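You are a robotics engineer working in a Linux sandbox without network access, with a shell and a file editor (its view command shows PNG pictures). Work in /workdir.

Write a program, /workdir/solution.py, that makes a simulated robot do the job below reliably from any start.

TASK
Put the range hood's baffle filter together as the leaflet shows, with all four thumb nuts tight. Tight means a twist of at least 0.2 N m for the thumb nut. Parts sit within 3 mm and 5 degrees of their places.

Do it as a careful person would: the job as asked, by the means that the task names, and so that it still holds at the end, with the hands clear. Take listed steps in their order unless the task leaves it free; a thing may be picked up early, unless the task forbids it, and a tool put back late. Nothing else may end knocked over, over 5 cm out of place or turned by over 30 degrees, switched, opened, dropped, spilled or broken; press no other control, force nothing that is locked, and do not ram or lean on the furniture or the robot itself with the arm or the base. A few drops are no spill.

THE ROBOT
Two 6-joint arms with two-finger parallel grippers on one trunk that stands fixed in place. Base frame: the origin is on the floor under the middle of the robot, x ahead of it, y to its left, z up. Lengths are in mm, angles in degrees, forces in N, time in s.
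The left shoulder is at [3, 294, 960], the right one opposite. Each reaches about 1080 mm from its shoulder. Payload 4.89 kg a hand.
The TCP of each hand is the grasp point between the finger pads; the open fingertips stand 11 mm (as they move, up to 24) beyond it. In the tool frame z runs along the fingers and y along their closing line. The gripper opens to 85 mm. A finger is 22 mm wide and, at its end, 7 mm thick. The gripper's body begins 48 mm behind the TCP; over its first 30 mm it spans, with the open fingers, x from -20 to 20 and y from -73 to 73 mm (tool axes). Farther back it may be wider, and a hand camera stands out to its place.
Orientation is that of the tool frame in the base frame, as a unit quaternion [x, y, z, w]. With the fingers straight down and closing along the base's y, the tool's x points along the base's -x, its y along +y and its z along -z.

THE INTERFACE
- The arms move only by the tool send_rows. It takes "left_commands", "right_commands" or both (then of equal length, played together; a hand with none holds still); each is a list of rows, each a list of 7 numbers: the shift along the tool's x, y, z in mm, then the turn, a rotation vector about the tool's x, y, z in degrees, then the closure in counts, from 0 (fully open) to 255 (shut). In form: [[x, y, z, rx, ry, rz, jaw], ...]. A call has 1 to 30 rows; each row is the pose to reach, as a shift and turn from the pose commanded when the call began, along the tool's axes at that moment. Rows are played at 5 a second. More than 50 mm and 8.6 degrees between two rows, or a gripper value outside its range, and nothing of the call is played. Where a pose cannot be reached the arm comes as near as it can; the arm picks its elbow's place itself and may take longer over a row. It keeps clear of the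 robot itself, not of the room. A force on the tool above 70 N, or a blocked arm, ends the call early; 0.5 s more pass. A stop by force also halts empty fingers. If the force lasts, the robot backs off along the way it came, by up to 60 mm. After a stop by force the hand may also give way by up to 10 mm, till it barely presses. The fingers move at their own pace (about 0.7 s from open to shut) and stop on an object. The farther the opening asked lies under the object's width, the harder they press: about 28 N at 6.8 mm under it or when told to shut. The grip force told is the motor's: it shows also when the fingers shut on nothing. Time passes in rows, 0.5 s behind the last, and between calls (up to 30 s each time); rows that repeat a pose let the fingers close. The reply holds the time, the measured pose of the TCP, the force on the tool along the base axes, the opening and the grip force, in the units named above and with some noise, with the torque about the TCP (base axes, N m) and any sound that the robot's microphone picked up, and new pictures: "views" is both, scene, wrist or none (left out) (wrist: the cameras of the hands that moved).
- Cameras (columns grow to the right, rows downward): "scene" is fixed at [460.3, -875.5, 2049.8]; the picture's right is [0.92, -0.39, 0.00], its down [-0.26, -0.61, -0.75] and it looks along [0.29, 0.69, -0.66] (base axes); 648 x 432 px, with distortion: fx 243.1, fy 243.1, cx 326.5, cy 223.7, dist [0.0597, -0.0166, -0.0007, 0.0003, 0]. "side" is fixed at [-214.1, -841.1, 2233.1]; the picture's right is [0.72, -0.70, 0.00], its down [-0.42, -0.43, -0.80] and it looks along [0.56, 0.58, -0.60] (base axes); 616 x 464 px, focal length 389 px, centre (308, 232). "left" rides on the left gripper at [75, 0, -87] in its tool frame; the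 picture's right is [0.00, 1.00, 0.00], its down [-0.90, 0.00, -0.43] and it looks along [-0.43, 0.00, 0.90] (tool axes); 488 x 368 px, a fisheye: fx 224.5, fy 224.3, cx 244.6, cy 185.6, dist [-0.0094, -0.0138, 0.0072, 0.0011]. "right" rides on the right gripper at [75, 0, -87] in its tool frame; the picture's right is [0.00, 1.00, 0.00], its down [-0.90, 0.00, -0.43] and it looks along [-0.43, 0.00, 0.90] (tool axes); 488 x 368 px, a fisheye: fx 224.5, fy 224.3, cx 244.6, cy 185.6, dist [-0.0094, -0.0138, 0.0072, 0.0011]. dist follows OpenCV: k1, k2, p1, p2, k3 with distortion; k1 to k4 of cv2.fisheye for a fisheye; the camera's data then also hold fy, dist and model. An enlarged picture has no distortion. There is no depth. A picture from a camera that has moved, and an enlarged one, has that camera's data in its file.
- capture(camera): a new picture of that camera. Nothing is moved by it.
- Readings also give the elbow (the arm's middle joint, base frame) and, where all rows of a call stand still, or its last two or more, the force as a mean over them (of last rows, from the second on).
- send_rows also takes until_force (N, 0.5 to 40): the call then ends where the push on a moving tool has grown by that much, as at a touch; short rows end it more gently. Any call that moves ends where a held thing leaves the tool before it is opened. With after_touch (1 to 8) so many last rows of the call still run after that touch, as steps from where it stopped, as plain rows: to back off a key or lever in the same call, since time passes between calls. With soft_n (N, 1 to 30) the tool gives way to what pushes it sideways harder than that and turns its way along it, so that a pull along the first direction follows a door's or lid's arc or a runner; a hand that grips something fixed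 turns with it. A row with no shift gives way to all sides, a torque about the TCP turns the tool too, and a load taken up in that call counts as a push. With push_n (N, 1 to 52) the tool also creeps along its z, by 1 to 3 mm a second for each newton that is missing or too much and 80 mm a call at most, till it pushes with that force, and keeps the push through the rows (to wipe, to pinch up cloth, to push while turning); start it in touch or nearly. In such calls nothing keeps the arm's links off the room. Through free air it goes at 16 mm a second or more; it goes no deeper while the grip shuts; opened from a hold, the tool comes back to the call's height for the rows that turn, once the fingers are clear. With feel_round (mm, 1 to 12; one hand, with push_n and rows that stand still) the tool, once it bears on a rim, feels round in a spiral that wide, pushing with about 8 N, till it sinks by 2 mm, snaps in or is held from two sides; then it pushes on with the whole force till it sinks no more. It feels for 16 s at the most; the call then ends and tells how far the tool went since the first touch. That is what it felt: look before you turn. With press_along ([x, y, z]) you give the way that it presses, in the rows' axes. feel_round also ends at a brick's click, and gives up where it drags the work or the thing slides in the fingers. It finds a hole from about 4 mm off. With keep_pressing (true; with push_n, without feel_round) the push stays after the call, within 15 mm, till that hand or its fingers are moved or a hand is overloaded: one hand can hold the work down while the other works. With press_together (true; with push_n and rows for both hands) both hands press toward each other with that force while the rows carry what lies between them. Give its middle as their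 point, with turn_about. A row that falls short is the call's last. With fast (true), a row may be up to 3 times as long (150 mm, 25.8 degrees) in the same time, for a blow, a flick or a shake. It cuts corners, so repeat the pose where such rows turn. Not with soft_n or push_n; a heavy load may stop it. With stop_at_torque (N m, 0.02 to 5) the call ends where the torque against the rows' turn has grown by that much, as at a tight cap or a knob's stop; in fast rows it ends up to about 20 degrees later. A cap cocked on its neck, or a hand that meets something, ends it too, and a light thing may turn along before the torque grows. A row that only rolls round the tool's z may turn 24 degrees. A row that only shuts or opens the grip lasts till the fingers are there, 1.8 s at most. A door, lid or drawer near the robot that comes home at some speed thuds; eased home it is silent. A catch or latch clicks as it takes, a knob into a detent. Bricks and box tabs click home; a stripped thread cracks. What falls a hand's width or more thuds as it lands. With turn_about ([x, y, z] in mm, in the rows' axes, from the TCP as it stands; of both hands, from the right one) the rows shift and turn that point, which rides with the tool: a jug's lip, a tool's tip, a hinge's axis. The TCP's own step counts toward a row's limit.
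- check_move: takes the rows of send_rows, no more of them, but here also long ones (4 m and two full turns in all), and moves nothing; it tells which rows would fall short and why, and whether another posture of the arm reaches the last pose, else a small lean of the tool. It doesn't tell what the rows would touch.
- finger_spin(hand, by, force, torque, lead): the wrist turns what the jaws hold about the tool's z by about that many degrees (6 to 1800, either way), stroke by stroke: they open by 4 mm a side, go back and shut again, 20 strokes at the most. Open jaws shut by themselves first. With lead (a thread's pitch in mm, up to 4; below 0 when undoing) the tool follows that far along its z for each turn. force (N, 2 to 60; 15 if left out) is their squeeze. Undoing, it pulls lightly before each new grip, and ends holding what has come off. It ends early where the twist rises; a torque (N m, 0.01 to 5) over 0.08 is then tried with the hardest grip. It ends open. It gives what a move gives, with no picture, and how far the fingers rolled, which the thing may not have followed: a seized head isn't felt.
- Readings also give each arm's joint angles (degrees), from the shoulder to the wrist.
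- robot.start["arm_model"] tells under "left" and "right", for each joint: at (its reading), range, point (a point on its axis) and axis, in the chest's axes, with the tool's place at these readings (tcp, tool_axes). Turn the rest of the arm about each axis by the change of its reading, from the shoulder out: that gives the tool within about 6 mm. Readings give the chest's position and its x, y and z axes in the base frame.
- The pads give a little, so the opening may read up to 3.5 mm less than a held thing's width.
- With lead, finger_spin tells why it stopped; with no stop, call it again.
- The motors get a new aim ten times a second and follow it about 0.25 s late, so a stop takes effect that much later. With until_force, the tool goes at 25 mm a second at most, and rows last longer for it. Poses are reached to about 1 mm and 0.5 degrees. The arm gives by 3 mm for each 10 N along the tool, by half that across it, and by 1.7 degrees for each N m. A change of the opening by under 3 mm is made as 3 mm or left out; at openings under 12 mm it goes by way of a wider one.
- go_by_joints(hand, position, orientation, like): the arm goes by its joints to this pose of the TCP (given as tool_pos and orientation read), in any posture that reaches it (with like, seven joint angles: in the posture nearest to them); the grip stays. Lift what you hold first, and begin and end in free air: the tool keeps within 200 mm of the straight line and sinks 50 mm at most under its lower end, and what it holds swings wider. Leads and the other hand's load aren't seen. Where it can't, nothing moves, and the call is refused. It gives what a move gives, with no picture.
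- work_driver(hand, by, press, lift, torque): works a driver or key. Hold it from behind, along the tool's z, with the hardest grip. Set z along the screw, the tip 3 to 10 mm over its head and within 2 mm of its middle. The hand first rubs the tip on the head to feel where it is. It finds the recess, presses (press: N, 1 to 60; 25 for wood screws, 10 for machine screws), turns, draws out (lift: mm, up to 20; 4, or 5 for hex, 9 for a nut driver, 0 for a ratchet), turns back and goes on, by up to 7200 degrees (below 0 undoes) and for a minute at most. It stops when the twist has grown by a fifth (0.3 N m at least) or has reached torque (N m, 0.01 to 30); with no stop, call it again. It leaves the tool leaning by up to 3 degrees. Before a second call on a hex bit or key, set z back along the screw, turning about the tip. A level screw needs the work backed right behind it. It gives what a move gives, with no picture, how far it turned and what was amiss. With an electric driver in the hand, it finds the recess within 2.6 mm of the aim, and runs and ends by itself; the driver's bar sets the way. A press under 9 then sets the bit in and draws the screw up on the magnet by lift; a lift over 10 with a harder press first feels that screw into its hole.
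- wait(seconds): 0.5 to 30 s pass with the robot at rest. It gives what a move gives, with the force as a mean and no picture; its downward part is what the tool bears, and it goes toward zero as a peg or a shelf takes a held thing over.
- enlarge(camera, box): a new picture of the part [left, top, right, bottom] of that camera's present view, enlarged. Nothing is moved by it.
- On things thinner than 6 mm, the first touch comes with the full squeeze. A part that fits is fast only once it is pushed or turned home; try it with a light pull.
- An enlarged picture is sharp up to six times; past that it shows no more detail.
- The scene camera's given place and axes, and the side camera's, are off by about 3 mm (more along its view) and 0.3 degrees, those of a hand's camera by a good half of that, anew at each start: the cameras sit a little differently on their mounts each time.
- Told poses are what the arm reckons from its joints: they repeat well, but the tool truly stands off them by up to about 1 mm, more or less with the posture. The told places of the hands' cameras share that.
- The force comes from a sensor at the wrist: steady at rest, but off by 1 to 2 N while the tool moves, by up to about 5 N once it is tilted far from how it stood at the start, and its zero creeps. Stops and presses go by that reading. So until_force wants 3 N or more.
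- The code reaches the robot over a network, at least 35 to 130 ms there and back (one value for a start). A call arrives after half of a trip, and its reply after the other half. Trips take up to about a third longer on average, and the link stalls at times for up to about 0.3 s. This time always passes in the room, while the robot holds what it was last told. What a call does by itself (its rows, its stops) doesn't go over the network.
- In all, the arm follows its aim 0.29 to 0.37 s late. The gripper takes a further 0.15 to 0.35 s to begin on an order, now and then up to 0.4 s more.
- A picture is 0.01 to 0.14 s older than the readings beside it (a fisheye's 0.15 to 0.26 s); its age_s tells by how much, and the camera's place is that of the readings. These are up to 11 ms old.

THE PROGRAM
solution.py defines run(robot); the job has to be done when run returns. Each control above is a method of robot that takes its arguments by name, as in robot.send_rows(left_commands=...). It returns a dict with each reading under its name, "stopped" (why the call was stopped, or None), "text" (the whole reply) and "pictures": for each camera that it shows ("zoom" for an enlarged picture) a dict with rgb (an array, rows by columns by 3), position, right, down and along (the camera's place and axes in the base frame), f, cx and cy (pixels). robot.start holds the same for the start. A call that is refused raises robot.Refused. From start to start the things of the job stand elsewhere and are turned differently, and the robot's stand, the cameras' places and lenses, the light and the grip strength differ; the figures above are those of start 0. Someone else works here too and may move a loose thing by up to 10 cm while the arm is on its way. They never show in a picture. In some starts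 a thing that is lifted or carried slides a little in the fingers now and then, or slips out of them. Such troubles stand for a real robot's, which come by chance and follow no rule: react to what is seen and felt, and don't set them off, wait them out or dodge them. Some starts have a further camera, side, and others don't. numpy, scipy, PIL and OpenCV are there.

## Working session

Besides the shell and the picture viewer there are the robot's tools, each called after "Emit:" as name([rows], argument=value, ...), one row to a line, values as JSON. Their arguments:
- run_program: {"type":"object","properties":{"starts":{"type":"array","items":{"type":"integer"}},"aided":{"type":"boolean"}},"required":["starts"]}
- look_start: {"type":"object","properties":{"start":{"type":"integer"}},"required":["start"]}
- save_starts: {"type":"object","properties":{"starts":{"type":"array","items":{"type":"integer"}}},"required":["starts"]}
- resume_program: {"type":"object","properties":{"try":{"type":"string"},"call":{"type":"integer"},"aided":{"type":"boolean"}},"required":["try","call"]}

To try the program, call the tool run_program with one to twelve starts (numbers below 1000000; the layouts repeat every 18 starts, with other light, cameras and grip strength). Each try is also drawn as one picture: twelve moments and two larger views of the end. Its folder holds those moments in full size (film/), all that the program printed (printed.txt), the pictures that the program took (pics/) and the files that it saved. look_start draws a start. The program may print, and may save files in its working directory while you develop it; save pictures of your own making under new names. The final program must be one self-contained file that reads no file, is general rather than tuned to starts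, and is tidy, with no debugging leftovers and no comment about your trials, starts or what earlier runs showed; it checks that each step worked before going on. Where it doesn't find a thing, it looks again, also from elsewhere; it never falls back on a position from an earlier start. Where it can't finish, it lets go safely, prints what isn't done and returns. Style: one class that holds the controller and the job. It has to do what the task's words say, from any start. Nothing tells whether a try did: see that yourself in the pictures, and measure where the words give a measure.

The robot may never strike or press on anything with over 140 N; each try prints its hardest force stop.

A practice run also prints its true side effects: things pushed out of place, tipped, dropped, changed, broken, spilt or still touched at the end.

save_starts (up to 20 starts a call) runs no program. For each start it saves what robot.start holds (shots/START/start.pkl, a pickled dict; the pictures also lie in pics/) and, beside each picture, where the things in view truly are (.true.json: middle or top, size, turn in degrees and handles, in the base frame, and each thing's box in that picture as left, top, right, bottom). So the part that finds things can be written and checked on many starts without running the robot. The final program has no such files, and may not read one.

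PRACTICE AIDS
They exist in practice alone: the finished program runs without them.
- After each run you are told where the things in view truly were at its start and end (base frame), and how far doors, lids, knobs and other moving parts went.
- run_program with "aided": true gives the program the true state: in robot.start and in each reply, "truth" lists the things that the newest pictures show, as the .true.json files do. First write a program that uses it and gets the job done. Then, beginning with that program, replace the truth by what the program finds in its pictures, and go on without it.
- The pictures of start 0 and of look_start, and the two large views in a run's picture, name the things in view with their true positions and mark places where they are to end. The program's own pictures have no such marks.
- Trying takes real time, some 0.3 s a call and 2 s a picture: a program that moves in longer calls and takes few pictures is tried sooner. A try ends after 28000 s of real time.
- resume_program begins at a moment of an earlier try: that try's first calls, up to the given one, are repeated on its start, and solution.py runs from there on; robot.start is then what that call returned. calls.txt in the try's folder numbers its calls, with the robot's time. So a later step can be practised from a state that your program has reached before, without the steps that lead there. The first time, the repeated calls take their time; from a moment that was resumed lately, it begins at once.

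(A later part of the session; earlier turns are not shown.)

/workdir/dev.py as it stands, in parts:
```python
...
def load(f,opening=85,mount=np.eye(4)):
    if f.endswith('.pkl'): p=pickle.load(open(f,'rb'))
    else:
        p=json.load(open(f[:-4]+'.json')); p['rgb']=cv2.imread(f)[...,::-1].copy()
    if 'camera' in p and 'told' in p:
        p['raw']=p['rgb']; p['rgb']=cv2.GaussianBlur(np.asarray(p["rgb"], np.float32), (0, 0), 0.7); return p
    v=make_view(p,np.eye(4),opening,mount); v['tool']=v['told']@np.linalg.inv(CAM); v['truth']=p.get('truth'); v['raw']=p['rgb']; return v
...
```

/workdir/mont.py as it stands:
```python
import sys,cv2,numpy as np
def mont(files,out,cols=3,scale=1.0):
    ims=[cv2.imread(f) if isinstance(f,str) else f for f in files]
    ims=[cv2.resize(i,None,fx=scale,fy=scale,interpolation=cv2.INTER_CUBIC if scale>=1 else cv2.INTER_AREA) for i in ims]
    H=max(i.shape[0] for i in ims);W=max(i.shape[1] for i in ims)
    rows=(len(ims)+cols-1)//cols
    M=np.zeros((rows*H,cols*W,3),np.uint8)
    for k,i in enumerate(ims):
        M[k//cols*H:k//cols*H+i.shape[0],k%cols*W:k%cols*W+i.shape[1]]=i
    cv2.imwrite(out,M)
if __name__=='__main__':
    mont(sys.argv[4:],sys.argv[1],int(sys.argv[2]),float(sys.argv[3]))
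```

```bash
cd /workdir && sed -n 1,420p job.py
```

```text
# ---------------------------------------------------------------- the job

USUAL_TABLE = 740.0
CARRY = 64.0  # a carried part's underside, over the table
HOVER = 125.0  # the TCP over the table, for a close look
SQUEEZE = 8.0  # how far under a part's width the jaws are told to go
TIP_CLEARANCE = {"trough": 6.0, "cover": 6.0, "bar": 1.8, "nut": 3.5}  # the fingertips over the held part's underside
ENTRY = {"trough": 40.0, "cover": 40.0, "bar": 55.0, "nut": 54.0}  # a part's underside over the table while it is lined up
TOUCH_SPOTS = {"trough": (-34, 24), "cover": (-34, 24), "bar": (-80, 80), "nut": (-4,)}  # along a seated part
NUDGES = ((0, 0), (0, 0), (0.9, 0), (-0.9, 0), (0, 1), (0, -1))  # the shifts with which a part is tried, one after another
THREAD_START = 6.0  # a nut meets the thread that far over its seat
SEATED_TWIST, TIGHT_TWISTS = 0.12, (0.30, 0.27, 0.24)  # N m; the lesser twists are for a grip that slips before the first
PARKED = {"left": downward(450, 350, 1050), "right": downward(520, -480, 1030)}
LOOKOUTS = [downward(780, -480, 1000, 0, 5), downward(900, -480, 960, 0, 15), downward(780, -180, 1000, 0, 5),
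            downward(730, 100, 980, 10, 8), downward(850, 120, 910, 20, 22)]
MORE_LOOKOUTS = [downward(640, y, 980) for y in (120, -100, -350, -600)] + [downward(850, -300, 960, 0, 12)]
SEARCHES = [(110, (60, -60, 0)), (110, (-40, 80, 20)), (170, (50, -70, 0)), (110, (-60, 60, 0)), (170, (-30, 80, 25)), (110, (70, -50, 10))]
MAP_CORNER, MAP_CELLS = np.array([300.0, -950.0]), (800, 520)
CLUTTER_HEIGHT = 150.0
SURE = 0.75  # the outline score from which a find counts as one of the filter's parts
FRAME_DRAG_RADIUS = 115.0  # how far from its middle the frame rubs on the table; this sets where a pull turns it
DETOUR = 60.0  # the cost of first bringing a part nearer


class Unfinished(Exception):
    """The job cannot go on."""


def map_cells(points):
    """The columns and rows of the table's map at these points."""
    return np.clip(np.rint((points[..., :2] - MAP_CORNER) / CELL), 0, np.array(MAP_CELLS[::-1]) - 1).astype(np.int32)


def width_of(kind):
    return SHAPES[kind]["size"][1]


def grip_on(kind, offset=0.0, pitch=0.0):
    """A tool pose that holds a part across its width, in the part's frame: offset mm from its middle, toward the camera."""
    lean = np.sin(np.radians(pitch))
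    tips = downward(11 * lean - offset, 0, TIP_CLEARANCE[kind] + 9 * abs(lean), 0, pitch)
    return moved(tips, (0, 0, -fingertip(width_of(kind)), 0, 0, 0))


def seating_grips(kind):
    """The (offset, pitch) with which a part can be put on its seat; the plainest comes first."""
    if kind == "nut":
        return [(0, 0)]
    if kind == "bar":
        return [(46, 0)]
    return list(itertools.product((0, 22), (0, 6, 12)))


def plain_grip(kind):
    return grip_on(kind, *seating_grips(kind)[0])


def seats_with(frame, seat, grip, stretch=0.987):
    """Whether the right hand reaches a seat of the frame with this grip."""
    return reaches("right", raised(frame @ seat, CARRY - seat[2, 3]) @ grip, stretch)


class FilterAssembly:
    """Finds the baffle filter's parts with the hand cameras and puts them together, step by step.

    The right hand does the work. The left only slides a part nearer that the right cannot reach.
    """

    def __init__(self, robot):
        self.robot = robot
        self.reply = robot.start
        self.aim = {hand: self.tool(hand) for hand in ARM_BASE}
        self.opening = {hand: WIDE_OPEN for hand in ARM_BASE}
        self.mount = {hand: np.eye(4) for hand in ARM_BASE}
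        self.table = USUAL_TABLE
        self.frame = None
        self.loose = []
        self.seated = []
        self.carried = None
        self.failed_grips = []
        self.bare = np.zeros(MAP_CELLS, np.uint8)
        self.work_area = None

    # ------------------------------------------------------------ moving

    def tool(self, hand="right"):
        return pose(self.reply[f"{hand}_tool_pos"], Rotation.from_quat(self.reply[f"{hand}_orientation"]).as_matrix())

    def width(self, hand="right"):
        return self.reply[f"{hand}_gripper_width"]

    def move(self, *targets, hand="right", opening=None, pace=40.0, hold=0, **options):
        """Take the tool along straight lines through the targets, pace mm a row. Tells whether it got there unhindered."""
        if opening is not None:
            self.opening[hand] = float(np.clip(opening, 0, WIDE_OPEN))
        stances = [stance_of(self.aim[hand])]
        for target in targets:
            change = stance_of(target) - stances[-1]
            count = int(np.ceil(max(np.linalg.norm(change[:3]) / pace, np.linalg.norm(change[3:]) / 7.5)))
            stances += list(stances[-1] + change * np.linspace(0, 1, count + 1)[1:, None])
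        path = [downward(*stance) for stance in stances[1:] + stances[-1:] * max(hold, len(stances) == 1)]
        pieces = np.array_split(path, int(np.ceil(len(path) / 30)))
        for piece in pieces:
            rows = [[*map(float, step_between(self.aim[hand], where)), jaw_counts(self.opening[hand])] for where in piece]
            shown = {} if piece is pieces[-1] else {"views": "none"}
            self.reply = self.robot.send_rows(**{f"{hand}_commands": rows, **options, **shown})
            miss = step_between(piece[-1], self.tool(hand))
            log('  move', hand, stance_of(piece[-1]).round(1), 'miss', miss.round(2), 'F', self.reply[hand + '_contact_force'], 'T', self.reply[hand + '_torque'], 'w', self.width(hand), self.reply[hand + '_gripper_force'], self.reply['stopped'], self.reply['clock'], sounds(self.reply))  #DEV
            if self.reply["stopped"] or np.linalg.norm(miss[:3]) > 8:
                self.aim[hand] = self.tool(hand)
                return False
            loaded = np.linalg.norm(self.reply[f"{hand}_contact_force"]) > 3.5
            self.aim[hand] = moved(piece[-1], (1 if "push_n" in options else 0 if loaded else 0.3) * miss)
        return True

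    def set_jaws(self, opening, **options):
        self.move(opening=opening, hold=3, **options)

    def roll(self, angle, pace, opening, **options):
        """Set the jaws, then roll the right tool about its own axis, pace degrees a row; clockwise from above is positive."""
        angles = np.linspace(0, angle, int(np.ceil(abs(angle) / pace)) + 1)
        self.reply = self.robot.send_rows(right_commands=[[0, 0, 0, 0, 0, float(turn), jaw_counts(opening)] for turn in angles], **options)
        self.aim["right"], self.opening["right"] = self.tool(), opening
        log('  roll', round(angle), options, stance_of(self.aim['right']).round(1), self.reply['right_contact_force'], self.reply['right_torque'], self.width(), self.reply['stopped'], self.reply['clock'], sounds(self.reply))  #DEV

    def rise(self, height, hand="right", **options):
        """Go straight up until the TCP is that high over the table, drawing in where the arm's reach asks for it."""
        above = raised(self.aim[hand], max(0.0, self.table + height - self.aim[hand][2, 3]))
        return self.move(drawn_in(hand, above), hand=hand, **options)

    def travel(self, target, hand="right", **options):
        """Park the other hand, and go to the target. Tells whether the tool got there."""
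        other = "left" if hand == "right" else "right"
        if apart(self.aim[other], PARKED[other]) > 20:
            self.move(*self.way(other, PARKED[other]), hand=other)
        return self.move(*self.way(hand, target), hand=hand, **options)

    def way(self, hand, target):
        """A way at the greater of both heights; a long one keeps to the near side of the frame's middle, clear of the leaflet."""
        ends = [self.aim[hand].copy(), target.copy()]
        height = max(end[2, 3] for end in ends)
        for end in ends:
            end[2, 3] = height
            if self.frame is not None and apart(self.aim[hand], target) > 150:
                end[0, 3] = min(end[0, 3], self.frame[0, 3])
        lifted = raised(self.aim[hand], height - self.aim[hand][2, 3])
        return [drawn_in(hand, where) for where in [lifted, *ends, raised(target, height - target[2, 3])]] + [target]

    def lower(self, *targets, hand="right", pace=5.0, force=6.0):
        """Go through the targets, but no farther than a touch. Tells how far over the last the tool ended."""
        self.move(*targets, hand=hand, pace=pace, until_force=force)
        return self.tool(hand)[2, 3] - targets[-1][2, 3]

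    def feel(self, point):
        """Touch down with shut fingers. Tells how far over the point they met something; they go 10 mm under it at the most."""
        tool = pressing_on(point, yaw_of(self.frame), 12)
        above = drawn_in("right", raised(tool, self.table + CARRY - point[2]))
        self.travel(above, opening=0, hold=3 if self.width() > 5 else 0)
        excess = self.lower(raised(tool, 8)) + 8
        if excess < 10:
            excess = self.lower(raised(tool, -10), pace=1.0, force=5) - 10
        log('feel', round(excess, 2))  #DEV
        self.move(above)
        return excess

    # ------------------------------------------------------------ looking

    def view(self, hand="right"):
        """The picture of the last reply, or a new one."""
        if hand not in (self.reply.get("pictures") or {}) or self.reply["stopped"]:
            self.move(hand=hand, hold=2, views="wrist")
        view = make_view(self.reply["pictures"][hand], self.tool(hand), self.width(hand), self.mount[hand])
        keep_view(self, view, self.reply["pictures"][hand])  #DEV
        return view

    def look_from(self, where, hand="right", opening=WIDE_OPEN, **options):
        self.travel(drawn_in(hand, where), hand, opening=opening, hold=2, views="wrist", **options)
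        return self.view(hand)

    def fitted(self, frame):
        """The seated parts, as pairs of kind and pose, with the frame there."""
        return [(kind, frame @ seat) for kind, seat in self.seated]

    def on_table(self, where):
        """The pose laid flat on the table, with the one of a part's two like ends ahead that points away from the robot."""
        return level(*where[:2, 3], self.table, wrapped(yaw_of(where), 180))

    def follow_frame(self, view, held=(), reach=5.0):
        """Refine the frame's pose. Tells whether the frame is still about where it was.

        Past a held part the frame's heading shows less well, so it is kept unless the frame has clearly moved.
        """
        solids = [*self.fitted(self.frame), *held]
        found = fit_lying(view, "frame", self.frame, reach, solids)
        if held and np.all(np.abs(step_between(self.frame, found["pose"])[[0, 1, 5]]) < (2, 2, 0.8)):
            log('  frame free', round(found['quality'], 2), step_between(self.frame, found['pose']).round(2))  #DEV
            found = fit(view, "frame", self.frame, (1.5, 1.5, 0, 0, 0, 0), (2, 2, 0.3, 0.03, 0.03, 0.02), solids)
        log('  frame', round(found['quality'], 2), step_between(self.frame, found['pose']).round(2), fits=[found])  #DEV
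        if found["quality"] > 0.4:
            self.frame = self.on_table(found["pose"])
        return found["quality"] > 0.4

    def take_stock(self, view):
        """Bring the frame's place, the list of loose parts and the map of the table up to date with a picture."""
        flat = top_view(view, self.table + 12)
        outlines = sorted(find_outlines(flat) + find_discs(flat), reverse=True)
        for score, _, x, y, yaw in [outline for outline in outlines if outline[1] == "frame"][:1]:
            guess = level(x, y, self.table, yaw)
            if self.frame is None or apart(guess, self.frame) > 12 or abs(wrapped(yaw - yaw_of(self.frame), 180)) > 5:
                found = fit_lying(view, "frame", guess, 8, self.fitted(guess), sink=2)
                log('  frame outline', round(score, 2), round(found['quality'], 2), show(found['pose']), fits=[found])  #DEV
                if found["quality"] > 0.4 and score > 0.6:
                    self.frame = self.on_table(found["pose"])
        taken = [] if self.frame is None else [footprint("frame", self.frame)]
        self.loose = [part for part in self.loose if not shows_wood(flat, part["kind"], part["pose"])]
        for outline in outlines:
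            part = None if outline[1] == "frame" else self.identify(view, outline, taken)
            if part:
                taken.append(footprint(part["kind"], part["pose"]))
                rivals = [old for old in self.loose if overlap(footprint(old["kind"], old["pose"]), taken[-1]) > 0.3]
                if all(part["score"] > old["score"] - 0.12 for old in rivals):
                    self.forget(*rivals)
                    self.loose.append(part)
        self.forget(*(part for part in self.loose if self.on_frame(part["kind"], part["pose"])))
        self.map_table(view)

    def on_frame(self, kind, where):
        return self.frame is not None and overlap(footprint(kind, where), footprint("frame", self.frame)) > 0.3

    def forget(self, *parts):
        self.loose = [part for part in self.loose if not any(part is gone for gone in parts)]

    def identify(self, view, outline, taken):
        """The part that an outline belongs to, if any."""
        score, kind, x, y, yaw = outline
        shape, guess = "cover" if kind == "channel" else kind, level(x, y, self.table, yaw)
        if any(overlap(footprint(shape, guess), other) > 0.3 for other in taken):
            return None
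        found = fit_lengthwise(view, shape, guess)
        if kind == "channel":
            holes = shows_holes(view, found["pose"])
            if holes is None:
                return None
            kind = "cover" if holes else "trough"
            found = found if holes else fit_lengthwise(view, kind, self.on_table(found["pose"]))
        log('  seen', kind, round(score, 2), round(found['quality'], 2), round(found['ends'], 2), show(found['pose']), fits=[found])  #DEV
        if found["quality"] < 0.3:
            return None
        return {"kind": kind, "pose": self.on_table(found["pose"]), "score": score, "view": view}

    def map_table(self, view):
        """Mark the table as bare where the picture shows wood or one of the filter's own parts."""
        flat = top_view(view, self.table)
        column, row = map_cells(flat["points"][flat["seen"] & (flat["foreign"] < 0.3) & ~flat["gaudy"]]).T
        self.bare[row, column] = 1
        for part in self.loose:
            cv2.fillConvexPoly(self.bare, map_cells(footprint(part["kind"], part["pose"], 8)), 1)
        if self.frame is not None:
            cv2.fillConvexPoly(self.bare, map_cells(footprint("frame", self.frame, 12)), 1)

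    def survey(self, lookouts, until=lambda: False):
        """Look over the table from these places, or until what is sought has been found."""
        for where in lookouts:
            if until():
                return
            self.take_stock(self.look_from(where))

    def over_frame(self, turn=0.0, height=140.0):
        return downward(self.frame[0, 3] - 20, self.frame[1, 3], self.table + height, yaw_of(self.frame) + turn)

    def find_frame(self):
        """Measure the frame from above; if it is not where it was, first look for it all over the table."""
        for lookout in [None, *LOOKOUTS, *MORE_LOOKOUTS]:
            known = self.frame
            if lookout is not None:
                self.take_stock(self.look_from(lookout))
            if lookout is None or self.frame is not known:
                view = self.look_from(self.over_frame())
                self.take_stock(view)
                if self.follow_frame(view, reach=10):
                    return
        raise Unfinished("the frame was not found again")

    # ------------------------------------------------------------ getting ready

    def prepare(self):
        """Find everything, feel the table's height and learn how the right hand's camera sits."""
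        self.survey(LOOKOUTS)
        self.survey(MORE_LOOKOUTS, until=lambda: self.frame is not None)
        if self.frame is None:
            raise Unfinished("the frame was not found")
        outlines = [footprint(part["kind"], part["pose"]) for part in self.loose if part["score"] > SURE]
        self.work_area = cv2.convexHull(np.vstack([footprint("frame", self.frame), *outlines]))
        if not any(self.feel_table() and self.calibrate() for _ in range(4)):
            raise Unfinished("the frame could not be measured")

    def feel_table(self):
        """Touch the table through the empty frame."""
        self.take_stock(self.look_from(self.over_frame()))
        excess = self.feel(apply(self.frame, (-10, -40, 0)))
        if abs(excess) > 7:
            return False
        self.table += excess
        for where in [self.frame] + [part["pose"] for part in self.loose]:
            where[2, 3] = self.table
        return True

    def calibrate(self):
        """Find the camera mount with which views of the frame, from different sides, agree."""
        views = [self.look_from(self.over_frame(turn, height)) for turn, height in ((-70, 140), (70, 110), (0, 140), (0, 70))]
        state = np.zeros(9)

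        def unpack(values):
            return moved(self.frame, (*values[:2], 0, 0, 0, values[2])), moved(np.eye(4), values[3:])

        def misses(values):
            frame, mount = unpack(values)
            across = [np.sum((project({**view, "camera": view["told"] @ mount}, apply(frame, found["points"])) - found["pixels"])
                             * found["normal"], 1) * np.sqrt(found["weight"]) for view, found in zip(views, fits)]
            return np.concatenate([*across, values[3:] / (2, 2, 2, 0.2, 0.2, 0.2)])

        for reach, sink in ((7, 4), (2, 1), (0.5, 0.3)):
            frame, mount = unpack(state)
            fits = [fit_lying({**view, "camera": view["told"] @ mount}, "frame", frame, reach, sink=sink) for view in views]
            if min(found["quality"] for found in fits) < 0.3:
                return False
            state = least_squares(misses, state, loss="soft_l1", x_scale="jac", max_nfev=20).x
            log('calib', state.round(2), [round(found['quality'], 2) for found in fits], [step_between(frame, found['pose']).round(2)[[0, 1, 2, 5]] for found in fits])  #DEV
        if max(apart(found["pose"], frame) for found in fits) > 0.8:
            return False
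        self.frame, self.mount["right"] = unpack(state)
        return True

    # ------------------------------------------------------------ choosing grips and places

    def height_maps(self, without=None):
        """How high things stand on the table, grown sideways by a tight and by a wide margin."""
        clutter = cv2.morphologyEx(1 - self.bare, cv2.MORPH_OPEN, np.ones((5, 5), np.uint8))
        heights = clutter.astype(np.float32) * CLUTTER_HEIGHT
        solids = [("frame", self.frame), *self.fitted(self.frame), *((part["kind"], part["pose"]) for part in self.loose if part is not without)]
        tops = [apply(where, [(low[0], low[1], high[2]), (high[0], low[1], high[2]), high, (low[0], high[1], high[2])])
                for kind, where in solids for low, high in SHAPES[kind]["boxes"]]
        for top in sorted(tops, key=lambda corners: corners[:, 2].max()):
            cv2.fillConvexPoly(heights, map_cells(top), float(top[:, 2].max() - self.table))
        return [cv2.dilate(heights, cv2.getStructuringElement(cv2.MORPH_ELLIPSE, (size, size))) for size in (3, 13)]

    def crowding(self, maps, points):
        """A cost for how far these points reach into things on the table, or come close to them."""
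        column, row = map_cells(points).T
        tight, wide = (np.clip(heights[row, column] - np.maximum(points[:, 2] - self.table, 0), 0, None) for heights in maps)
        return 10 * np.sum(np.minimum(tight / 5, 1)) + 0.3 * np.sum(np.minimum(wide / 5, 1))

    def hindrance(self, maps, tool, opening):
        """A cost for things in the hand's way with the tool there, and for each time that this grip has failed."""
        failures = sum(np.linalg.norm(step_between(tool, failed)) < 8 for failed in self.failed_grips)
        return 25 * failures + self.crowding(maps, apply(tool, hand_points(opening)))

    def ways_to_pick(self, part, seat):
        """Grips that take a part straight to its seat, or that take a nut to a nearer place."""
        kind = part["kind"]
        turns = range(0, 360, 15) if kind == "nut" else (0, 180)
        grips = [(0, pitch) for pitch in range(0, 37, 3)] if kind == "nut" else seating_grips(kind)
        for turn, (offset, pitch) in itertools.product(turns, grips):
            grip = grip_on(kind, offset, pitch)
            tool = part["pose"] @ level(0, 0, 0, turn) @ grip
            direct = (offset, pitch) in seating_grips(kind) and seats_with(self.frame, seat, grip)
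            if reaches("right", tool) and (direct or kind == "nut"):
                swing = abs(yaw_of(tool) - yaw_of(self.frame @ seat))
                yield {"action": "seat" if direct else "lift nearer", "hand": "right", "tool": tool, "grip": grip,
                       "opening": width_of(kind) + 8, "cost": DETOUR * (not direct) + pitch + 0.2 * offset + 0.05 * swing}

    def ways_to_slide(self, part):
        """Places for the shut fingertips on a long part, to slide it over the table."""
        kind, half = part["kind"], SHAPES[part["kind"]]["size"][0] / 2 - 9
        for hand, along, yaw, pitch in itertools.product(ARM_BASE, np.linspace(-half, half, 7), range(-45, 76, 15), (10, 20, 30, 36, 42)):
            tool = pressing_on(apply(part["pose"], (along, 0, TOP[kind])), yaw, pitch)
            if reaches(hand, tool, 0.99) and clears_counter(hand, tool):
                yield {"action": "slide nearer", "hand": hand, "tool": tool, "grip": np.linalg.inv(part["pose"]) @ tool, "opening": 0,
                       "cost": DETOUR * (1 if hand == "right" else 3) + pitch + 0.2 * abs(along) + 0.05 * abs(yaw - 20)}

    def plan_for(self, part, seat):
        """The best way to deal with a part, if there is any."""
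        maps = self.height_maps(without=part)
        plans = [*self.ways_to_pick(part, seat), *(() if part["kind"] == "nut" else self.ways_to_slide(part))]
        for plan in plans:
            plan["cost"] += self.hindrance(maps, plan["tool"], plan["opening"])
            plan.update(part=part, kind=part["kind"])
        return min(plans, key=lambda plan: plan["cost"], default=None)

    def plan_next(self, kind, seat):
        """The best plan for any loose part of a kind; looks over the table again if there is none."""
        def plans():
            known = [part for part in self.loose if part["kind"] == kind and part["score"] > SURE]
            return [plan for plan in (self.plan_for(part, seat) for part in known) if plan]

        choice = plans()
        if not choice:
            self.survey(sorted(LOOKOUTS + MORE_LOOKOUTS, key=lambda where: apart(where, self.aim["right"])), until=plans)
            choice = plans()
        if not choice:
            raise Unfinished(f"no {kind} was found within reach")
        return min(choice, key=lambda plan: plan["cost"] + 0.03 * apart(plan["tool"], self.frame))

    def free_spot(self, plan, here):
        """A clear place near here from which a part can go straight to the frame. A sliding part needs a clear way there."""
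        hand, kind, grip, sliding = plan["hand"], plan["kind"], plan["grip"], plan["action"] == "slide nearer"
        maps, half = self.height_maps(without=plan["part"]), SHAPES[kind]["size"] * (0.5, 0.5, 0)
        room = 0 if sliding else width_of(kind) + 14
        moving = np.vstack([box_points([(-half, half)], (24, 4, 1)), apply(grip, hand_points(room))])
        gripping = apply(plain_grip(kind), hand_points(width_of(kind) + 14))
        (left, top), (right, bottom) = self.work_area.min((0, 1)), self.work_area.max((0, 1))
        yaws = (yaw_of(here),) if sliding else (0, 30, -30, 85, -85)
        best, least = plan["part"]["pose"], np.inf
        for x, y, yaw in itertools.product(np.arange(left, right, 16), np.arange(top, bottom, 16), yaws):
            spot = level(x, y, self.table, yaw)
            cost = 0.05 * apart(spot, here) + 0.05 * abs(yaw - yaw_of(here))
            if cost >= least or min(cv2.pointPolygonTest(self.work_area, corner.tolist(), True) for corner in footprint(kind, spot)) < -10:
                continue
            if reaches(hand, spot @ grip, 0.985) and clears_counter(hand, spot @ grip) and reaches("right", spot @ plain_grip(kind), 0.965):
                passed = [here + share * (spot - here) for share in np.linspace(0.1, 1, 10)] if sliding else [spot]
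```

```bash
cd /workdir && sed -n 420,800p job.py
```

```text
                passed = [here + share * (spot - here) for share in np.linspace(0.1, 1, 10)] if sliding else [spot]
                cost += 3 * (self.crowding(maps, apply(spot, gripping)) + max(self.crowding(maps, apply(at, moving)) for at in passed))
                if cost < least:
                    best, least = spot, cost
        log('spot', round(least, 1), show(best))  #DEV
        return best

    # ------------------------------------------------------------ taking and moving parts

    def holds(self, kind):
        return -5 < self.width() - width_of(kind) < 3

    def held_at(self, plan):
        """Where the right hand has the part."""
        return self.tool() @ np.linalg.inv(plan["grip"])

    def close_in(self, plan, seat):
        """Look at the planned part from close above. Gives the plan made anew from that picture, if the part is still there."""
        old = plan["part"]
        x, y, _, yaw, pitch, _ = stance_of(plan["tool"])
        pitch = min(pitch, 24)
        view = self.look_from(level(x, y, self.table, yaw) @ downward(-pitch, 0, HOVER + 1.4 * pitch, 0, pitch), plan["hand"])
        self.forget(old)
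        self.take_stock(view)
        for part in self.loose:
            if part["view"] is view and part["kind"] == old["kind"] and part["score"] > SURE and apart(part["pose"], old["pose"]) < 40:
                return self.plan_for(part, seat)
        return None

    def slide_nearer(self, plan):
        """Press on the part with shut fingers and draw it to a free spot."""
        hand, tool, part = plan["hand"], plan["tool"], plan["part"]
        spot = self.free_spot(plan, part["pose"])
        log('slide', hand, plan['kind'], stance_of(tool).round(1), round(plan['cost'], 1), show(part['pose']))  #DEV
        if self.travel(drawn_in(hand, raised(tool, CARRY)), hand, opening=0, hold=3):
            self.lower(raised(tool, 18), hand=hand)
            if 1 < self.lower(raised(tool, -5), hand=hand, pace=2, force=5) < 20:
                end = pose(spot[:3, 3] - part["pose"][:3, 3]) @ self.aim[hand]
                self.move(end, hand=hand, pace=8, push_n=6, press_along=[float(share) for share in -end[2, :3]])
                part["pose"] = self.on_table(self.tool(hand) @ np.linalg.inv(plan["grip"]))
        self.failed_grips.append(tool)
        self.rise(HOVER, hand)

    def lying_at(self, kind, guess):
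        """The pose of a part that the last picture shows lying about there; None if it doesn't."""
        found = fit_lying(self.view(), kind, guess, 4, sink=0.15)
        log('  under', round(found['quality'], 2), round(found['ends'], 2), step_between(guess, found['pose']).round(2), fits=[found])  #DEV
        near = apart(found["pose"], guess) < 5 and abs(step_between(guess, found["pose"])[1]) < 3.5
        return found["pose"] if near and found["quality"] > 0.3 and found["ends"] > 0.25 else None

    def grasp(self, plan):
        """Close the fingers on the part, and measure how they have it. Gives its pose as the camera sees it, or None."""
        kind, tool = plan["kind"], plan["tool"]
        lying = tool @ np.linalg.inv(plan["grip"])
        if not (self.travel(drawn_in("right", raised(tool, 55)), opening=plan["opening"])
                and self.move(drawn_in("right", raised(tool, 22)), pace=15, hold=2, views="wrist")
                and self.lying_at(kind, lying) is not None and self.lower(tool) < 2.5):
            return None
        self.set_jaws(width_of(kind) - SQUEEZE, views="wrist")
        seen = self.lying_at(kind, lying) if self.holds(kind) else None
        if seen is not None:
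            plan["grip"] = np.linalg.inv(level(*seen[:2, 3], self.table, yaw_of(seen))) @ self.tool()
        return seen

    def pick(self, plan):
        """Take the part and lift it. Tells whether the hand holds it."""
        kind = plan["kind"]
        log('pick', plan['kind'], plan['action'], stance_of(plan['grip']).round(1), round(plan['cost'], 1), show(plan['part']['pose']))  #DEV
        seen = self.grasp(plan)
        if seen is None:
            log('NOTE', 'nograsp')  #DEV
            self.failed_grips.append(plan["tool"])
            self.set_jaws(plan["opening"])
            self.rise(HOVER)
            return False
        self.forget(plan["part"])
        self.carried, seen_in_hand = plan, np.linalg.inv(self.tool()) @ seen
        self.rise(CARRY + plan["grip"][2, 3], pace=15, hold=2, views="wrist")
        if self.holds(kind):
            self.allow_for_slide(plan, self.tool() @ seen_in_hand)
            return True
        self.recover(plan, self.held_at(plan))
        return False

    def allow_for_slide(self, plan, expected):
        """Correct the grip if the lifted part has slid between the pads; this shows best against the bare table."""
        found = fit(self.view(), plan["kind"], expected, (2, 0, 7, 0, 0, 0), (5, 0.5, 5, 0.1, 0.1, 0.3))
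        slide = step_between(expected, found["pose"])[:3]
        log('  slid', round(found['quality'], 2), round(found['ends'], 2), slide.round(2), 'believed', self.held_at(plan)[:3].round(4).tolist(), fits=[found])  #DEV
        if found["quality"] > 0.4 and np.linalg.norm(slide) > 1.8:
            plan["grip"] = pose(-slide) @ plan["grip"]

    def put_down(self, plan):
        """Lay the held part on a free spot of the table."""
        kind = plan["kind"]
        for _ in range(3):
            spot = self.free_spot(plan, self.on_table(self.held_at(plan)))
            tool = spot @ plan["grip"]
            self.travel(drawn_in("right", raised(tool, CARRY)), pace=30)
            if not self.holds(kind):
                self.recover(plan, self.held_at(plan))
                return
            if self.lower(raised(tool, 30), raised(tool, -12), pace=3, force=5) < 12 + 10:
                break
            cv2.fillConvexPoly(self.bare, map_cells(footprint(kind, spot)), 0)
        self.carried = None
        self.loose.append({"kind": kind, "pose": spot, "score": 0.8, "view": None})
        self.set_jaws(width_of(kind) + 10)
        self.rise(HOVER)

    def accounted_for(self, kind):
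        """Whether all parts of a kind are either seated or known to lie on the table."""
        known = [part["kind"] for part in self.loose if part["score"] > SURE] + [other for other, _ in self.seated]
        return known.count(kind) >= [other for other, _ in STEPS].count(kind)

    def recover(self, plan, where):
        """Find a part that came down there or a little way back; if it lies on other things, lay it back on the table."""
        log('NOTE', 'recover')  #DEV
        kind, origin, self.carried = plan["kind"], plan["part"]["pose"], None
        where = pose(where[:3, 3] + (origin - where)[:3, 3] * 40 / max(apart(origin, where), 40))
        self.rise(HOVER)
        for radius, turns in SEARCHES:
            views = [self.look_from(level(*where[:2, 3], self.table, turn) @ downward(-20, 0, 60 + radius)) for turn in turns]
            self.follow_frame(views[-1], reach=8)
            fallen = None if kind == "nut" else self.find_fallen(views, kind, where, radius)
            if fallen is not None and fallen[2, 3] > self.table + 3:
                if self.retrieve(kind, fallen):
                    return
                where = fallen
                continue
            self.take_stock(views[-1])
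            if radius > SEARCHES[0][0]:
                self.survey(LOOKOUTS + MORE_LOOKOUTS, until=lambda: self.accounted_for(kind))
            if self.accounted_for(kind):
                return
        raise Unfinished(f"a {kind} that slipped from the fingers was not got back")

    def find_fallen(self, views, kind, where, radius):
        """The pose of a part, other than the known ones, that these pictures show within radius of that place; or None."""
        _, heights = self.height_maps()
        known = [w for k, w in self.fitted(self.frame)] + [p["pose"] for p in self.loose]
        states, scores = find_fallen(views, kind, where[:3, 3], radius, lambda points: self.table + heights[tuple(np.moveaxis(map_cells(points), -1, 0)[::-1])], known)
        log('  fallen', states[0].round(1), scores[0].round(2))  #DEV
        return poses_of(states[:1])[0] if scores[0] > 0.3 else None

    def retrieve(self, kind, where):
        """Take a part from where it lies, however tilted, and lay it on the table. Tells whether it was got hold of."""
        maps, plans = self.height_maps(), []
        for turn, offset, pitch, room in itertools.product((0, 180), (0, 22, -22, 44, -44), (0, 10, 20, 30), (5, 10, 18)):
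            grip = grip_on(kind, offset, pitch)
            tool, opening = where @ level(0, 0, 0, turn) @ grip, width_of(kind) + room
            if reaches("right", tool):
                cost = 0.15 * abs(offset) + 0.3 * pitch - 0.5 * room + self.hindrance(maps, tool, opening)
                plans.append({"action": "lift nearer", "hand": "right", "kind": kind, "part": {"pose": self.on_table(where)},
                              "grip": grip, "tool": tool, "opening": opening, "cost": cost})
        if not plans:
            return False
        plan = min(plans, key=lambda plan: plan["cost"])
        log('retrieve', stance_of(plan['tool']).round(1), stance_of(plan['grip']).round(1), plan['opening'], round(plan['cost'], 1))  #DEV
        before = moved(plan["tool"], (0, 0, -30, 0, 0, 0))
        self.travel(drawn_in("right", raised(before, 35)), opening=plan["opening"])
        if self.lower(before, plan["tool"], pace=3) < 6:
            self.set_jaws(width_of(kind) - SQUEEZE)
            if self.holds(kind) and self.rise(HOVER, pace=5, until_force=12):
                self.carried = plan
                self.put_down(plan)
                return True
            self.set_jaws(plan["opening"])
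        log('NOTE', 'noretrieve')  #DEV
        self.failed_grips.append(plan["tool"])
        self.rise(HOVER, pace=10)
        return False

    # ------------------------------------------------------------ seating parts

    def line_up(self, plan, seat, height):
        """Bring the held part over its seat, that high over the table, and measure the frame from there."""
        target = raised(self.frame @ seat, height - seat[2, 3]) @ plan["grip"]
        if not (self.travel(drawn_in("right", target), pace=30, hold=2, views="wrist") and self.holds(plan["kind"])):
            return False
        view = self.view()
        log('  lined', 'believed', self.held_at(plan)[:3].round(4).tolist())  #DEV
        return self.follow_frame(view, [(plan["kind"], self.held_at(plan))])

    def enter_channel(self, plan, seat):
        """Put a trough's or cover's near end in first, draw it to the rail, and let the far end down.

        Beside a neighbour it is let go a little high, where the fingers' ribs still clear that. Tells whether it went in.
        """
        kind, grip = plan["kind"], plan["grip"]
        end = SHAPES[kind]["size"][0] / 2

        def with_near_end(shift, height, tilt):
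            return self.frame @ seat @ pose((shift - end, 0, height - seat[2, 3]), rotation([0, -tilt, 0])) @ pose((end, 0, 0)) @ grip

        ribs = apply(grip, [(x, 0, fingertip(self.width()) - RIB_SETBACK) for x in (-7, 7)])
        beside = any(other == kind and apart(at, seat) < 50 for other, at in self.seated)
        gap = max(SHAPES[kind]["size"][2] - ribs[:, 2].min(), 0) if beside else -1.5
        self.move(with_near_end(4, RIM + 8, 8), pace=5)
        short = self.lower(with_near_end(4, RIM - 5, 8), pace=2)
        log('tilted', round(short, 2))  #DEV
        if short > 2.5:
            return False
        self.move(with_near_end(-0.8, RIM - 5, 8), pace=1.5)
        short = self.lower(with_near_end(-0.8, RIM - 5, 0), with_near_end(-0.3, seat[2, 3] + gap, 0), pace=1.5) + gap
        log('insert', kind, 'gap', round(gap, 2), 'short', round(short, 2))  #DEV
        return short < max(gap, 0) + 2.5

    def enter_on_studs(self, plan, seat):
        """Lower a bar over its studs, or a nut to the thread and start it there. Tells whether it went on."""
        kind, home = plan["kind"], self.frame @ seat @ plan["grip"]
        self.move(raised(home, ENTRY[kind] - seat[2, 3]), hold=1)
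        short = self.lower(raised(home, -4), pace=1.5) - 4
        if kind == "nut" and THREAD_START + 1.2 < short < THREAD_START + 7:
            log('NOTE', 'round', round(short, 1))  #DEV
            self.move(hold=3, push_n=6, feel_round=3)
            short = self.tool()[2, 3] - home[2, 3]
        log('insert', kind, 'gap', 0, 'short', round(short, 2), step_between(home, self.tool()).round(2))  #DEV
        return short < THREAD_START + 2 and (kind == "bar" or self.start_thread(plan))

    def start_thread(self, plan):
        """Give the held nut half a turn under a light push. Tells whether it then holds against a light pull."""
        axis = self.held_at(plan)[:3, 3]
        self.move(*(swung(self.aim["right"], axis, -angle) for angle in range(29, 175, 29)), push_n=5)
        height = self.tool()[2, 3]
        self.move(raised(self.aim["right"], 7), pace=0.6, until_force=4)
        return self.tool()[2, 3] < height + 3

    def twist(self, start, angle, pace, torque):
        """From this tool pose grip the nut, turn it on, let go and roll back. Tells whether the twist reached that torque."""
        self.move(start)
        self.roll(angle, pace, 0, stop_at_torque=torque)
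        reached = "torque" in (self.reply["stopped"] or "") and self.holds("nut")
        self.roll(yaw_of(self.aim["right"]) - yaw_of(start), 24, width_of("nut") + 10)
        return reached

    def screw_down(self, nut):
        """Turn a started nut down to its seat and tighten it. Tells whether the twist was felt."""
        start = raised(nut, 1.5) @ grip_on("nut")
        self.set_jaws(width_of("nut") + 10)
        self.travel(start, pace=10)
        return any(self.twist(start, 192, 16, SEATED_TWIST) and any(self.twist(start, 60, 3, torque) for torque in TIGHT_TWISTS)
                   for _ in range(16))

    def heights(self, kind, where):
        """How far over that place the part is felt, at each of its spots."""
        return np.array([self.feel(apply(where, (along, 0, TOP[kind]))) for along in TOUCH_SPOTS[kind]])

    def finish_nut(self, place, seat):
        """Tighten the nut that has been started at this place. Tells whether it is tight on its seat, or has come off."""
        nut = level(*place[:2], self.table + seat[2, 3], yaw_of(self.frame @ seat))
        for _ in range(3):
            tight = self.screw_down(nut)
            self.move(raised(self.aim["right"], 32), pace=10)
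            excess = self.heights("nut", nut)[0]
            if excess < -3 or tight and excess < 2.2:
                return excess >= -3
            self.find_frame()
            nut = self.frame @ seat
        raise Unfinished("a nut would not turn tight")

    def insert(self, plan, seat, nudge):
        """Put the held part on its seat and let go. Tells whether it is then felt to sit there; if not, it is loose again."""
        kind = plan["kind"]
        enter = self.enter_channel if kind in ("trough", "cover") else self.enter_on_studs
        entered = self.line_up(plan, seat, CARRY) and self.line_up(plan, seat, ENTRY[kind]) and enter(plan, seat @ level(*nudge, 0))
        where, held = self.held_at(plan), self.holds(kind)
        if held and not entered:
            self.rise(CARRY + 25 + plan["grip"][2, 3], pace=10)
            self.put_down(plan)
            return False
        self.carried = None
        if apart(where, self.frame @ seat) < 10:
            if kind == "nut":
                if held and self.finish_nut(where[:3, 3], seat):
                    return True
            else:
                self.set_jaws(width_of(kind) + 4)
                self.move(raised(self.aim["right"], 32), pace=10)
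                if np.all(np.abs(self.heights(kind, self.frame @ seat)) < 2.2):
                    return True
        self.recover(plan, where)
        return False

    def pull_frame(self, kind):
        """Pull the frame by its near bar, no farther than the hand needs to reach all seats of this kind."""
        way = (ARM_BASE["right"] - self.frame[:3, 3]) * (1, 1, 0)
        goals = []
        for distance, swing in itertools.product(range(10, 120, 2), np.linspace(-0.2, 0.5, 8)):
            turn = min(distance * swing, 18)
            goal = pose(way / np.linalg.norm(way) * distance) @ self.frame @ level(0, 0, 0, turn)
            if all(seats_with(goal, seat, plain_grip(kind), 0.975) for other, seat in STEPS if other == kind):
                bumps = sum(overlap(footprint("frame", goal, 20), footprint(part["kind"], part["pose"])) for part in self.loose)
                goals.append((distance + 1.5 * abs(turn) + 40 * bumps, distance, turn, goal))
        bars = [seat for other, seat in self.seated if other == "bar"]
        if not goals or not bars:
            raise Unfinished("the frame is out of reach")
        _, distance, turn, goal = min(goals, key=lambda entry: entry[0])
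        lever = FRAME_DRAG_RADIUS ** 2 * np.radians(turn) / distance
        handle = bars[0] @ grip_on("bar", -min((0, 46, 92), key=lambda between_pins: abs(between_pins - lever)))
        log('pull', distance, turn, show(goal))  #DEV
        self.travel(raised(self.frame @ handle, 40), opening=width_of("bar") + 6)
        if self.lower(self.frame @ handle, pace=3) < 2.5:
            self.set_jaws(width_of("bar") - SQUEEZE)
            if self.move(goal @ handle, pace=3, until_force=25):
                self.frame = goal
            self.set_jaws(width_of("bar") + 6)
        self.move(raised(self.aim["right"], 40), pace=10)

    def bring_within_reach(self, kind, seat):
        for _ in range(4):
            if any(seats_with(self.frame, seat, grip_on(kind, *how), 0.984) for how in seating_grips(kind)):
                return
            self.pull_frame(kind)
            self.find_frame()
        raise Unfinished("the frame could not be brought within reach")

    # ------------------------------------------------------------ the steps

    def fit_part(self, kind, seat):
        """Get one part of this kind onto the seat."""
        nudges = itertools.cycle(NUDGES)
        for _ in range(20):
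            self.bring_within_reach(kind, seat)
            plan = self.close_in(self.plan_next(kind, seat), seat)
            if plan is None:
                continue
            if plan["action"] == "slide nearer":
                self.slide_nearer(plan)
            elif not self.pick(plan):
                continue
            elif plan["action"] == "lift nearer":
                self.put_down(plan)
            else:
                done = self.insert(plan, seat, next(nudges))
                if done:
                    self.seated.append((kind, seat))
                else:  #DEV
                    log('TROUBLE')  #DEV
                self.find_frame()
                if done:
                    return
        raise Unfinished(f"a {kind} could not be seated")

    def assemble(self):
        self.prepare()
        for kind, seat in STEPS[len(self.seated):]:
            checkpoint(self)  #DEV
            self.fit_part(kind, seat)
        checkpoint(self)  #DEV

    def withdraw(self):
        """Lay down what is still held, and take the hands clear."""
        if self.carried and self.holds(self.carried["kind"]):
            self.rise(CARRY + 25 + self.carried["grip"][2, 3], pace=10)
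            self.put_down(self.carried)
        self.set_jaws(self.width() + 4)
        self.travel(PARKED["right"])

    def run(self):
        for stage in (self.assemble, self.withdraw):
            try:
                stage()
            except (Unfinished, self.robot.Refused) as trouble:
                print(f"Stopped: {trouble}")
        missing = collections.Counter(kind for kind, _ in STEPS[len(self.seated):])
        if missing:
            print("Not done:", ", ".join(f"{count} x {kind}" for kind, count in missing.items()), "still to be fitted.")
        else:
            print("The filter is put together, and all four nuts are tight.")


def run(robot):
    FilterAssembly(robot).run()
```

```bash
cd /workdir && cat t6.py && ls runs/ | tail -20 && ls runs/026_*/case*.pkl | wc -l && python3 -c "
import pickle
s=pickle.load(open('shots/0/start.pkl','rb'))
for j in s['arm_model']['right']['joints'] if isinstance(s['arm_model']['right'],dict) and 'joints' in s['arm_model']['right'] else [s['arm_model']['right']]: print(j)
" ; nproc; cat sm.py; cat mv.py
```

```text
import sys,time
from dev import *
src=open('job.py').read(); exec(src.replace('#DEV',''))
exec(open('fall.py').read())
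def case(run,ns,kind,mid,state):
    views=[load(f'runs/{run}/views/{n:03d}.pkl') for n in ns]
    job=FilterAssembly.__new__(FilterAssembly); job.__dict__.update(pickle.load(open(f'runs/{run}/state{state}.pkl','rb')))
    job.frame=views[-1]['frame']
    wide=job.height_maps()[1]
    ground=lambda p: job.table+wide[tuple(np.moveaxis(map_cells(p),-1,0)[::-1])]
    known=[w for k,w in job.fitted(job.frame)]+[p['pose'] for p in job.loose]
    t=time.time(); st,sc=find_fallen(views,kind,np.array(mid),130,ground,known); print(run,round(time.time()-t,1),'s')
    T=[t for t in views[0]['truth'] if kind in t['name'] and np.linalg.norm(np.array(t['centre'][:2])-mid)<100]
    print([(t['centre'],t['yaw'],t['tilt']) for t in T])
    shown=[]
    for s,c in zip(st,sc):
        if all(np.linalg.norm(s[:2]-o[:2])>8 for o in shown) and len(shown)<4: shown.append(s); print(s.round(1),round(c,3))
    ims=[]
    for v in views:
        im=draw(v,[],1.3); P=project(v,apply(poses_of(st[:1])[0],rim_of(kind)[0]))*1.3
        cv2.polylines(im,[(P*8).astype(np.int32)],False,(0,255,0),1,cv2.LINE_AA,3); ims.append(im)
    return ims
if __name__=='__main__':
    ims=case('025_start22',(37,38),'trough',(845,-83),3)+case('025_start26',(15,16),'trough',(745,-100),0)+case('025_start28',(53,54),'cover',(830,-360),5)
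    mont(ims,'v/a.png',3)
025_start23
025_start24
025_start25
025_start26
025_start27
025_start28
025_start30
025_start31
026_start36
026_start37
026_start39
026_start40
026_start43
026_start44
026_start46
026_start47
026_start48
026_start50
026_start51
026_start52
94
{'at': [-22.63, -5.55, 0.0, 111.98, 106.37, 89.97, -22.56], 'range': [[-170.0, 170.0], [-95.0, 112.0], [0.0, 0.0], [2.0, 164.0], [-66.0, 273.0], [-170.0, 170.0], [-175.0, 175.0]], 'point': [[60.0, -420.0, 0.0], [113.1, -292.6, 0.0], [113.1, -292.6, 0.0], [24.7, -397.7, 423.0], [371.8, -542.4, 312.1], [420.6, -425.2, 312.1], [512.8, -463.6, 212.0]], 'axis': [[0.0, 0.0, 1.0], [0.3848, 0.923, 0.0], [0.0, 0.0, 0.0], [0.3848, 0.923, 0.0], [-0.3848, -0.923, 0.0], [-0.923, 0.3848, 0.0011], [-0.0009, 0.0009, -1.0]], 'slides': [False, False, False, False, False, False, False], 'tcp': [512.7, -463.5, 70.0], 'tool_axes': [[-1.0, 0.0013, 0.0009], [0.0013, 1.0, 0.0009], [-0.0009, 0.0009, -1.0]]}
2
import sys,glob,re
for run in sorted(glob.glob(f'/workdir/runs/{sys.argv[1]}*'),key=lambda r:int(r.split('start')[-1])):
    out=[];view=0;clock=0
    try: L=open(run+'/log.txt').read().split('\n')
    except FileNotFoundError: continue
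    for l in L:
        w=l.split()
        if not w: continue
        if w[0]=='view': view=int(w[1])
        if w[0]=='CHECKPOINT': out.append(f'|{w[1]}'); clock=w[3]
        elif w[0]=='pick': out.append('p' if w[2]=='seat' else 'r')
        elif w[0]=='slide': out.append('S'+w[1][0])
        elif w[0]=='slid':
            v=[float(x) for x in re.search(r'\[(.*?)\]',l).group(1).split()]
            if max(map(abs,v))>1.2 or float(w[1])<.4: out.append('d(%s %.1f,%.1f)'%(w[1],v[0],v[2]))
        elif w[0]=='tilted' and float(w[1])>1.5: out.append('T'+w[1])
        elif w[0]=='insert': out.append('i%.0f'%float(re.search(r'short (\S+)',l).group(1)))
        elif w[0]=='TROUBLE': out.append(f'TROUBLE@{view}')
        elif w[0]=='feel' and abs(float(w[1]))>1: out.append('f'+w[1])
        elif w[0]=='retrieve': out.append('R')
        elif w[0]=='fallen': out.append('F'+w[-1])
        elif w[0]=='pull': out.append('PULL')
        elif w[0]=='under' and float(w[1])<.35: out.append('u'+w[1])
        elif w[0]=='NOTE': out.append('<'+' '.join(w[1:])+f'@{view}>')
        if re.search("sound|heard|microphone",l,re.I): out.append(f'SOUND@{view}')
        if re.search("leant",l,re.I): out.append(f'LEANT@{view}')
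        if w[0]=='move' and 'None' not in l and 'TOUCH' not in l: out.append(f'STOP@{view}')
    print(run.split('/')[-1],' '.join(out),'t',clock,'views',view)
"""mv.py cols scale run:view ... raw montage across runs"""
import sys
from dev import *
from sv import fits
ims=[]
for a in sys.argv[3:]:
    r,n=a.split(':'); raw=not n.endswith('f'); n=int(n.rstrip('f'))
    run=glob.glob(f'/workdir/runs/{r}')[0]
    v=load(f'{run}/views/{n:03d}.pkl')
    ims.append(draw(v,[] if raw else [x for m,t,fs in fits(run) if m==n for x in fs],float(sys.argv[2]),a))
mont(ims,'/workdir/v/a.png',int(sys.argv[1]))
```

```bash
cd /workdir && cat dev.py && python3 - <<'E'
import pickle,glob
for f in sorted(glob.glob('runs/026_*/case*.pkl')):
    c=pickle.load(open(f,'rb')); t=c['truth']
    if t and t['tilt']>30: print(f[5:],c['kind'],c['radius'],c['where'][:2,3].round(),t['centre'],t['yaw'],t['tilt'])
print(t)
E
```

```text
import pickle,json,glob,numpy as np,cv2
from core import *
from mont import mont
c,s=np.cos(np.radians(25.46)),np.sin(np.radians(25.46))
CAM=pose((75,0,-87),np.array([[0,1,0],[-c,0,-s],[-s,0,c]]).T)
def load(f,opening=85,mount=np.eye(4)):
    if f.endswith('.pkl'): p=pickle.load(open(f,'rb'))
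    else:
        p=json.load(open(f[:-4]+'.json')); p['rgb']=cv2.imread(f)[...,::-1].copy()
    if 'camera' in p and 'told' in p:
        p['raw']=p['rgb']; p['rgb']=cv2.GaussianBlur(np.asarray(p["rgb"], np.float32), (0, 0), 0.7); return p
    v=make_view(p,np.eye(4),opening,mount); v['tool']=v['told']@np.linalg.inv(CAM); v['truth']=p.get('truth'); v['raw']=p['rgb']; return v
def draw(v,fits,scale=2,label=None):
    im=cv2.resize(v['raw'][...,::-1],None,fx=scale,fy=scale,interpolation=cv2.INTER_CUBIC)
    for r in fits:
        if r is None or 'points' not in r: continue
        for q,sc in zip((project(v,apply(r['pose'],r['points']))+.5)*scale-.5,r['score']):
            cv2.circle(im,(int(q[0]*8),int(q[1]*8)),6,(0,255,0) if sc>.2 else (0,0,255),-1,cv2.LINE_AA,3)
    if label: cv2.putText(im,str(label),(5,18),0,.6,(0,255,255),2)
    return im
KIND={'filter frame':'frame','grease trough':'trough','baffle cover':'cover','clamp bar':'bar','thumb nut':'nut'}
def truth(s):
    T={}
    for f in glob.glob(f'/workdir/shots/{s%18}/pics/*.true.json'):
        for t in json.load(open(f))['things']:
            k=KIND[t['name']]; T[(k,tuple(t['centre']))]=(k,level(*t['centre'][:2],740,t['yaw']+(0 if k=='bar' else 90)))
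    return list(T.values())
def show(w): return np.round(np.r_[w[:3,3],step_between(level(0,0,0,yaw_of(w)),w)[3:5],yaw_of(w)],2)
np.set_printoptions(suppress=True,linewidth=200)
026_start36/case152.pkl bar 110 [ 703. -177.] [717.0, -179.0, 748.0] -82.0 90
026_start36/case161.pkl bar 110 [ 746. -185.] [752.0, -189.0, 744.0] -86.0 180
026_start37/case020.pkl trough 110 [762. -73.] [768.0, -11.0, 747.0] 76.0 180
026_start39/case036.pkl trough 110 [ 798. -132.] [801.0, -158.0, 776.0] -180.0 90
026_start39/case039.pkl trough 110 [ 798. -132.] [801.0, -158.0, 776.0] -180.0 90
026_start39/case042.pkl trough 170 [ 798. -132.] [801.0, -158.0, 776.0] -180.0 90
026_start39/case055.pkl trough 110 [ 798. -132.] [801.0, -158.0, 776.0] -180.0 90
026_start39/case058.pkl trough 170 [ 798. -132.] [801.0, -158.0, 776.0] -180.0 90
026_start39/case071.pkl trough 110 [ 798. -132.] [801.0, -158.0, 776.0] -180.0 90
026_start40/case051.pkl trough 110 [839. -34.] [841.0, -27.0, 759.0] -90.0 53
026_start40/case054.pkl trough 110 [839. -34.] [841.0, -27.0, 759.0] -90.0 53
026_start40/case057.pkl trough 170 [839. -34.] [841.0, -27.0, 759.0] -90.0 53
026_start40/case070.pkl trough 110 [839. -34.] [841.0, -27.0, 759.0] -90.0 53
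026_start40/case073.pkl trough 170 [840. -32.] [841.0, -27.0, 759.0] -90.0 53
026_start40/case086.pkl trough 110 [840. -32.] [841.0, -27.0, 759.0] -90.0 53
026_start44/case026.pkl trough 110 [755. -18.] [771.0, -42.0, 777.0] -103.0 44
026_start44/case108.pkl bar 110 [ 681. -139.] [665.0, -141.0, 744.0] -87.0 180
026_start47/case110.pkl cover 110 [ 784. -338.] [788.0, -372.0, 747.0] 96.0 180
026_start47/case113.pkl cover 110 [ 784. -338.] [788.0, -372.0, 747.0] 96.0 180
026_start47/case116.pkl cover 170 [ 784. -338.] [788.0, -372.0, 747.0] 96.0 180
026_start47/case129.pkl cover 110 [ 784. -338.] [788.0, -372.0, 747.0] 96.0 180
026_start47/case132.pkl cover 170 [ 784. -338.] [788.0, -372.0, 747.0] 96.0 180
026_start47/case145.pkl cover 110 [ 784. -338.] [788.0, -372.0, 747.0] 96.0 180
026_start51/case064.pkl cover 110 [ 777. -232.] [788.0, -240.0, 775.0] 102.0 151
026_start51/case079.pkl cover 110 [ 823. -198.] [788.0, -369.0, 747.0] 90.0 180
026_start51/case082.pkl cover 110 [ 823. -198.] [788.0, -369.0, 747.0] 90.0 180
026_start51/case085.pkl cover 170 [ 823. -198.] [788.0, -369.0, 747.0] 90.0 180
026_start51/case098.pkl cover 110 [ 823. -198.] [788.0, -369.0, 747.0] 90.0 180
026_start51/case101.pkl cover 170 [ 823. -198.] [788.0, -369.0, 747.0] 90.0 180
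026_start51/case114.pkl cover 110 [ 823. -198.] [788.0, -369.0, 747.0] 90.0 180
026_start52/case066.pkl trough 110 [850. -85.] [848.0, -104.0, 775.0] -9.0 90
026_start52/case069.pkl trough 110 [850. -85.] [848.0, -104.0, 775.0] -9.0 90
026_start52/case072.pkl trough 170 [850. -85.] [848.0, -104.0, 775.0] -9.0 90
026_start52/case085.pkl trough 110 [850. -85.] [848.0, -104.0, 775.0] -9.0 90
026_start52/case088.pkl trough 170 [850. -85.] [848.0, -104.0, 775.0] -9.0 90
026_start52/case101.pkl trough 110 [850. -85.] [848.0, -104.0, 775.0] -9.0 90
{'name': 'grease trough', 'centre': [848.0, -104.0, 775.0], 'size': [36.0, 150.0, 15.0], 'yaw': -9.0, 'tilt': 90, 'foot_top_z': [745.0, 805.0]}
```

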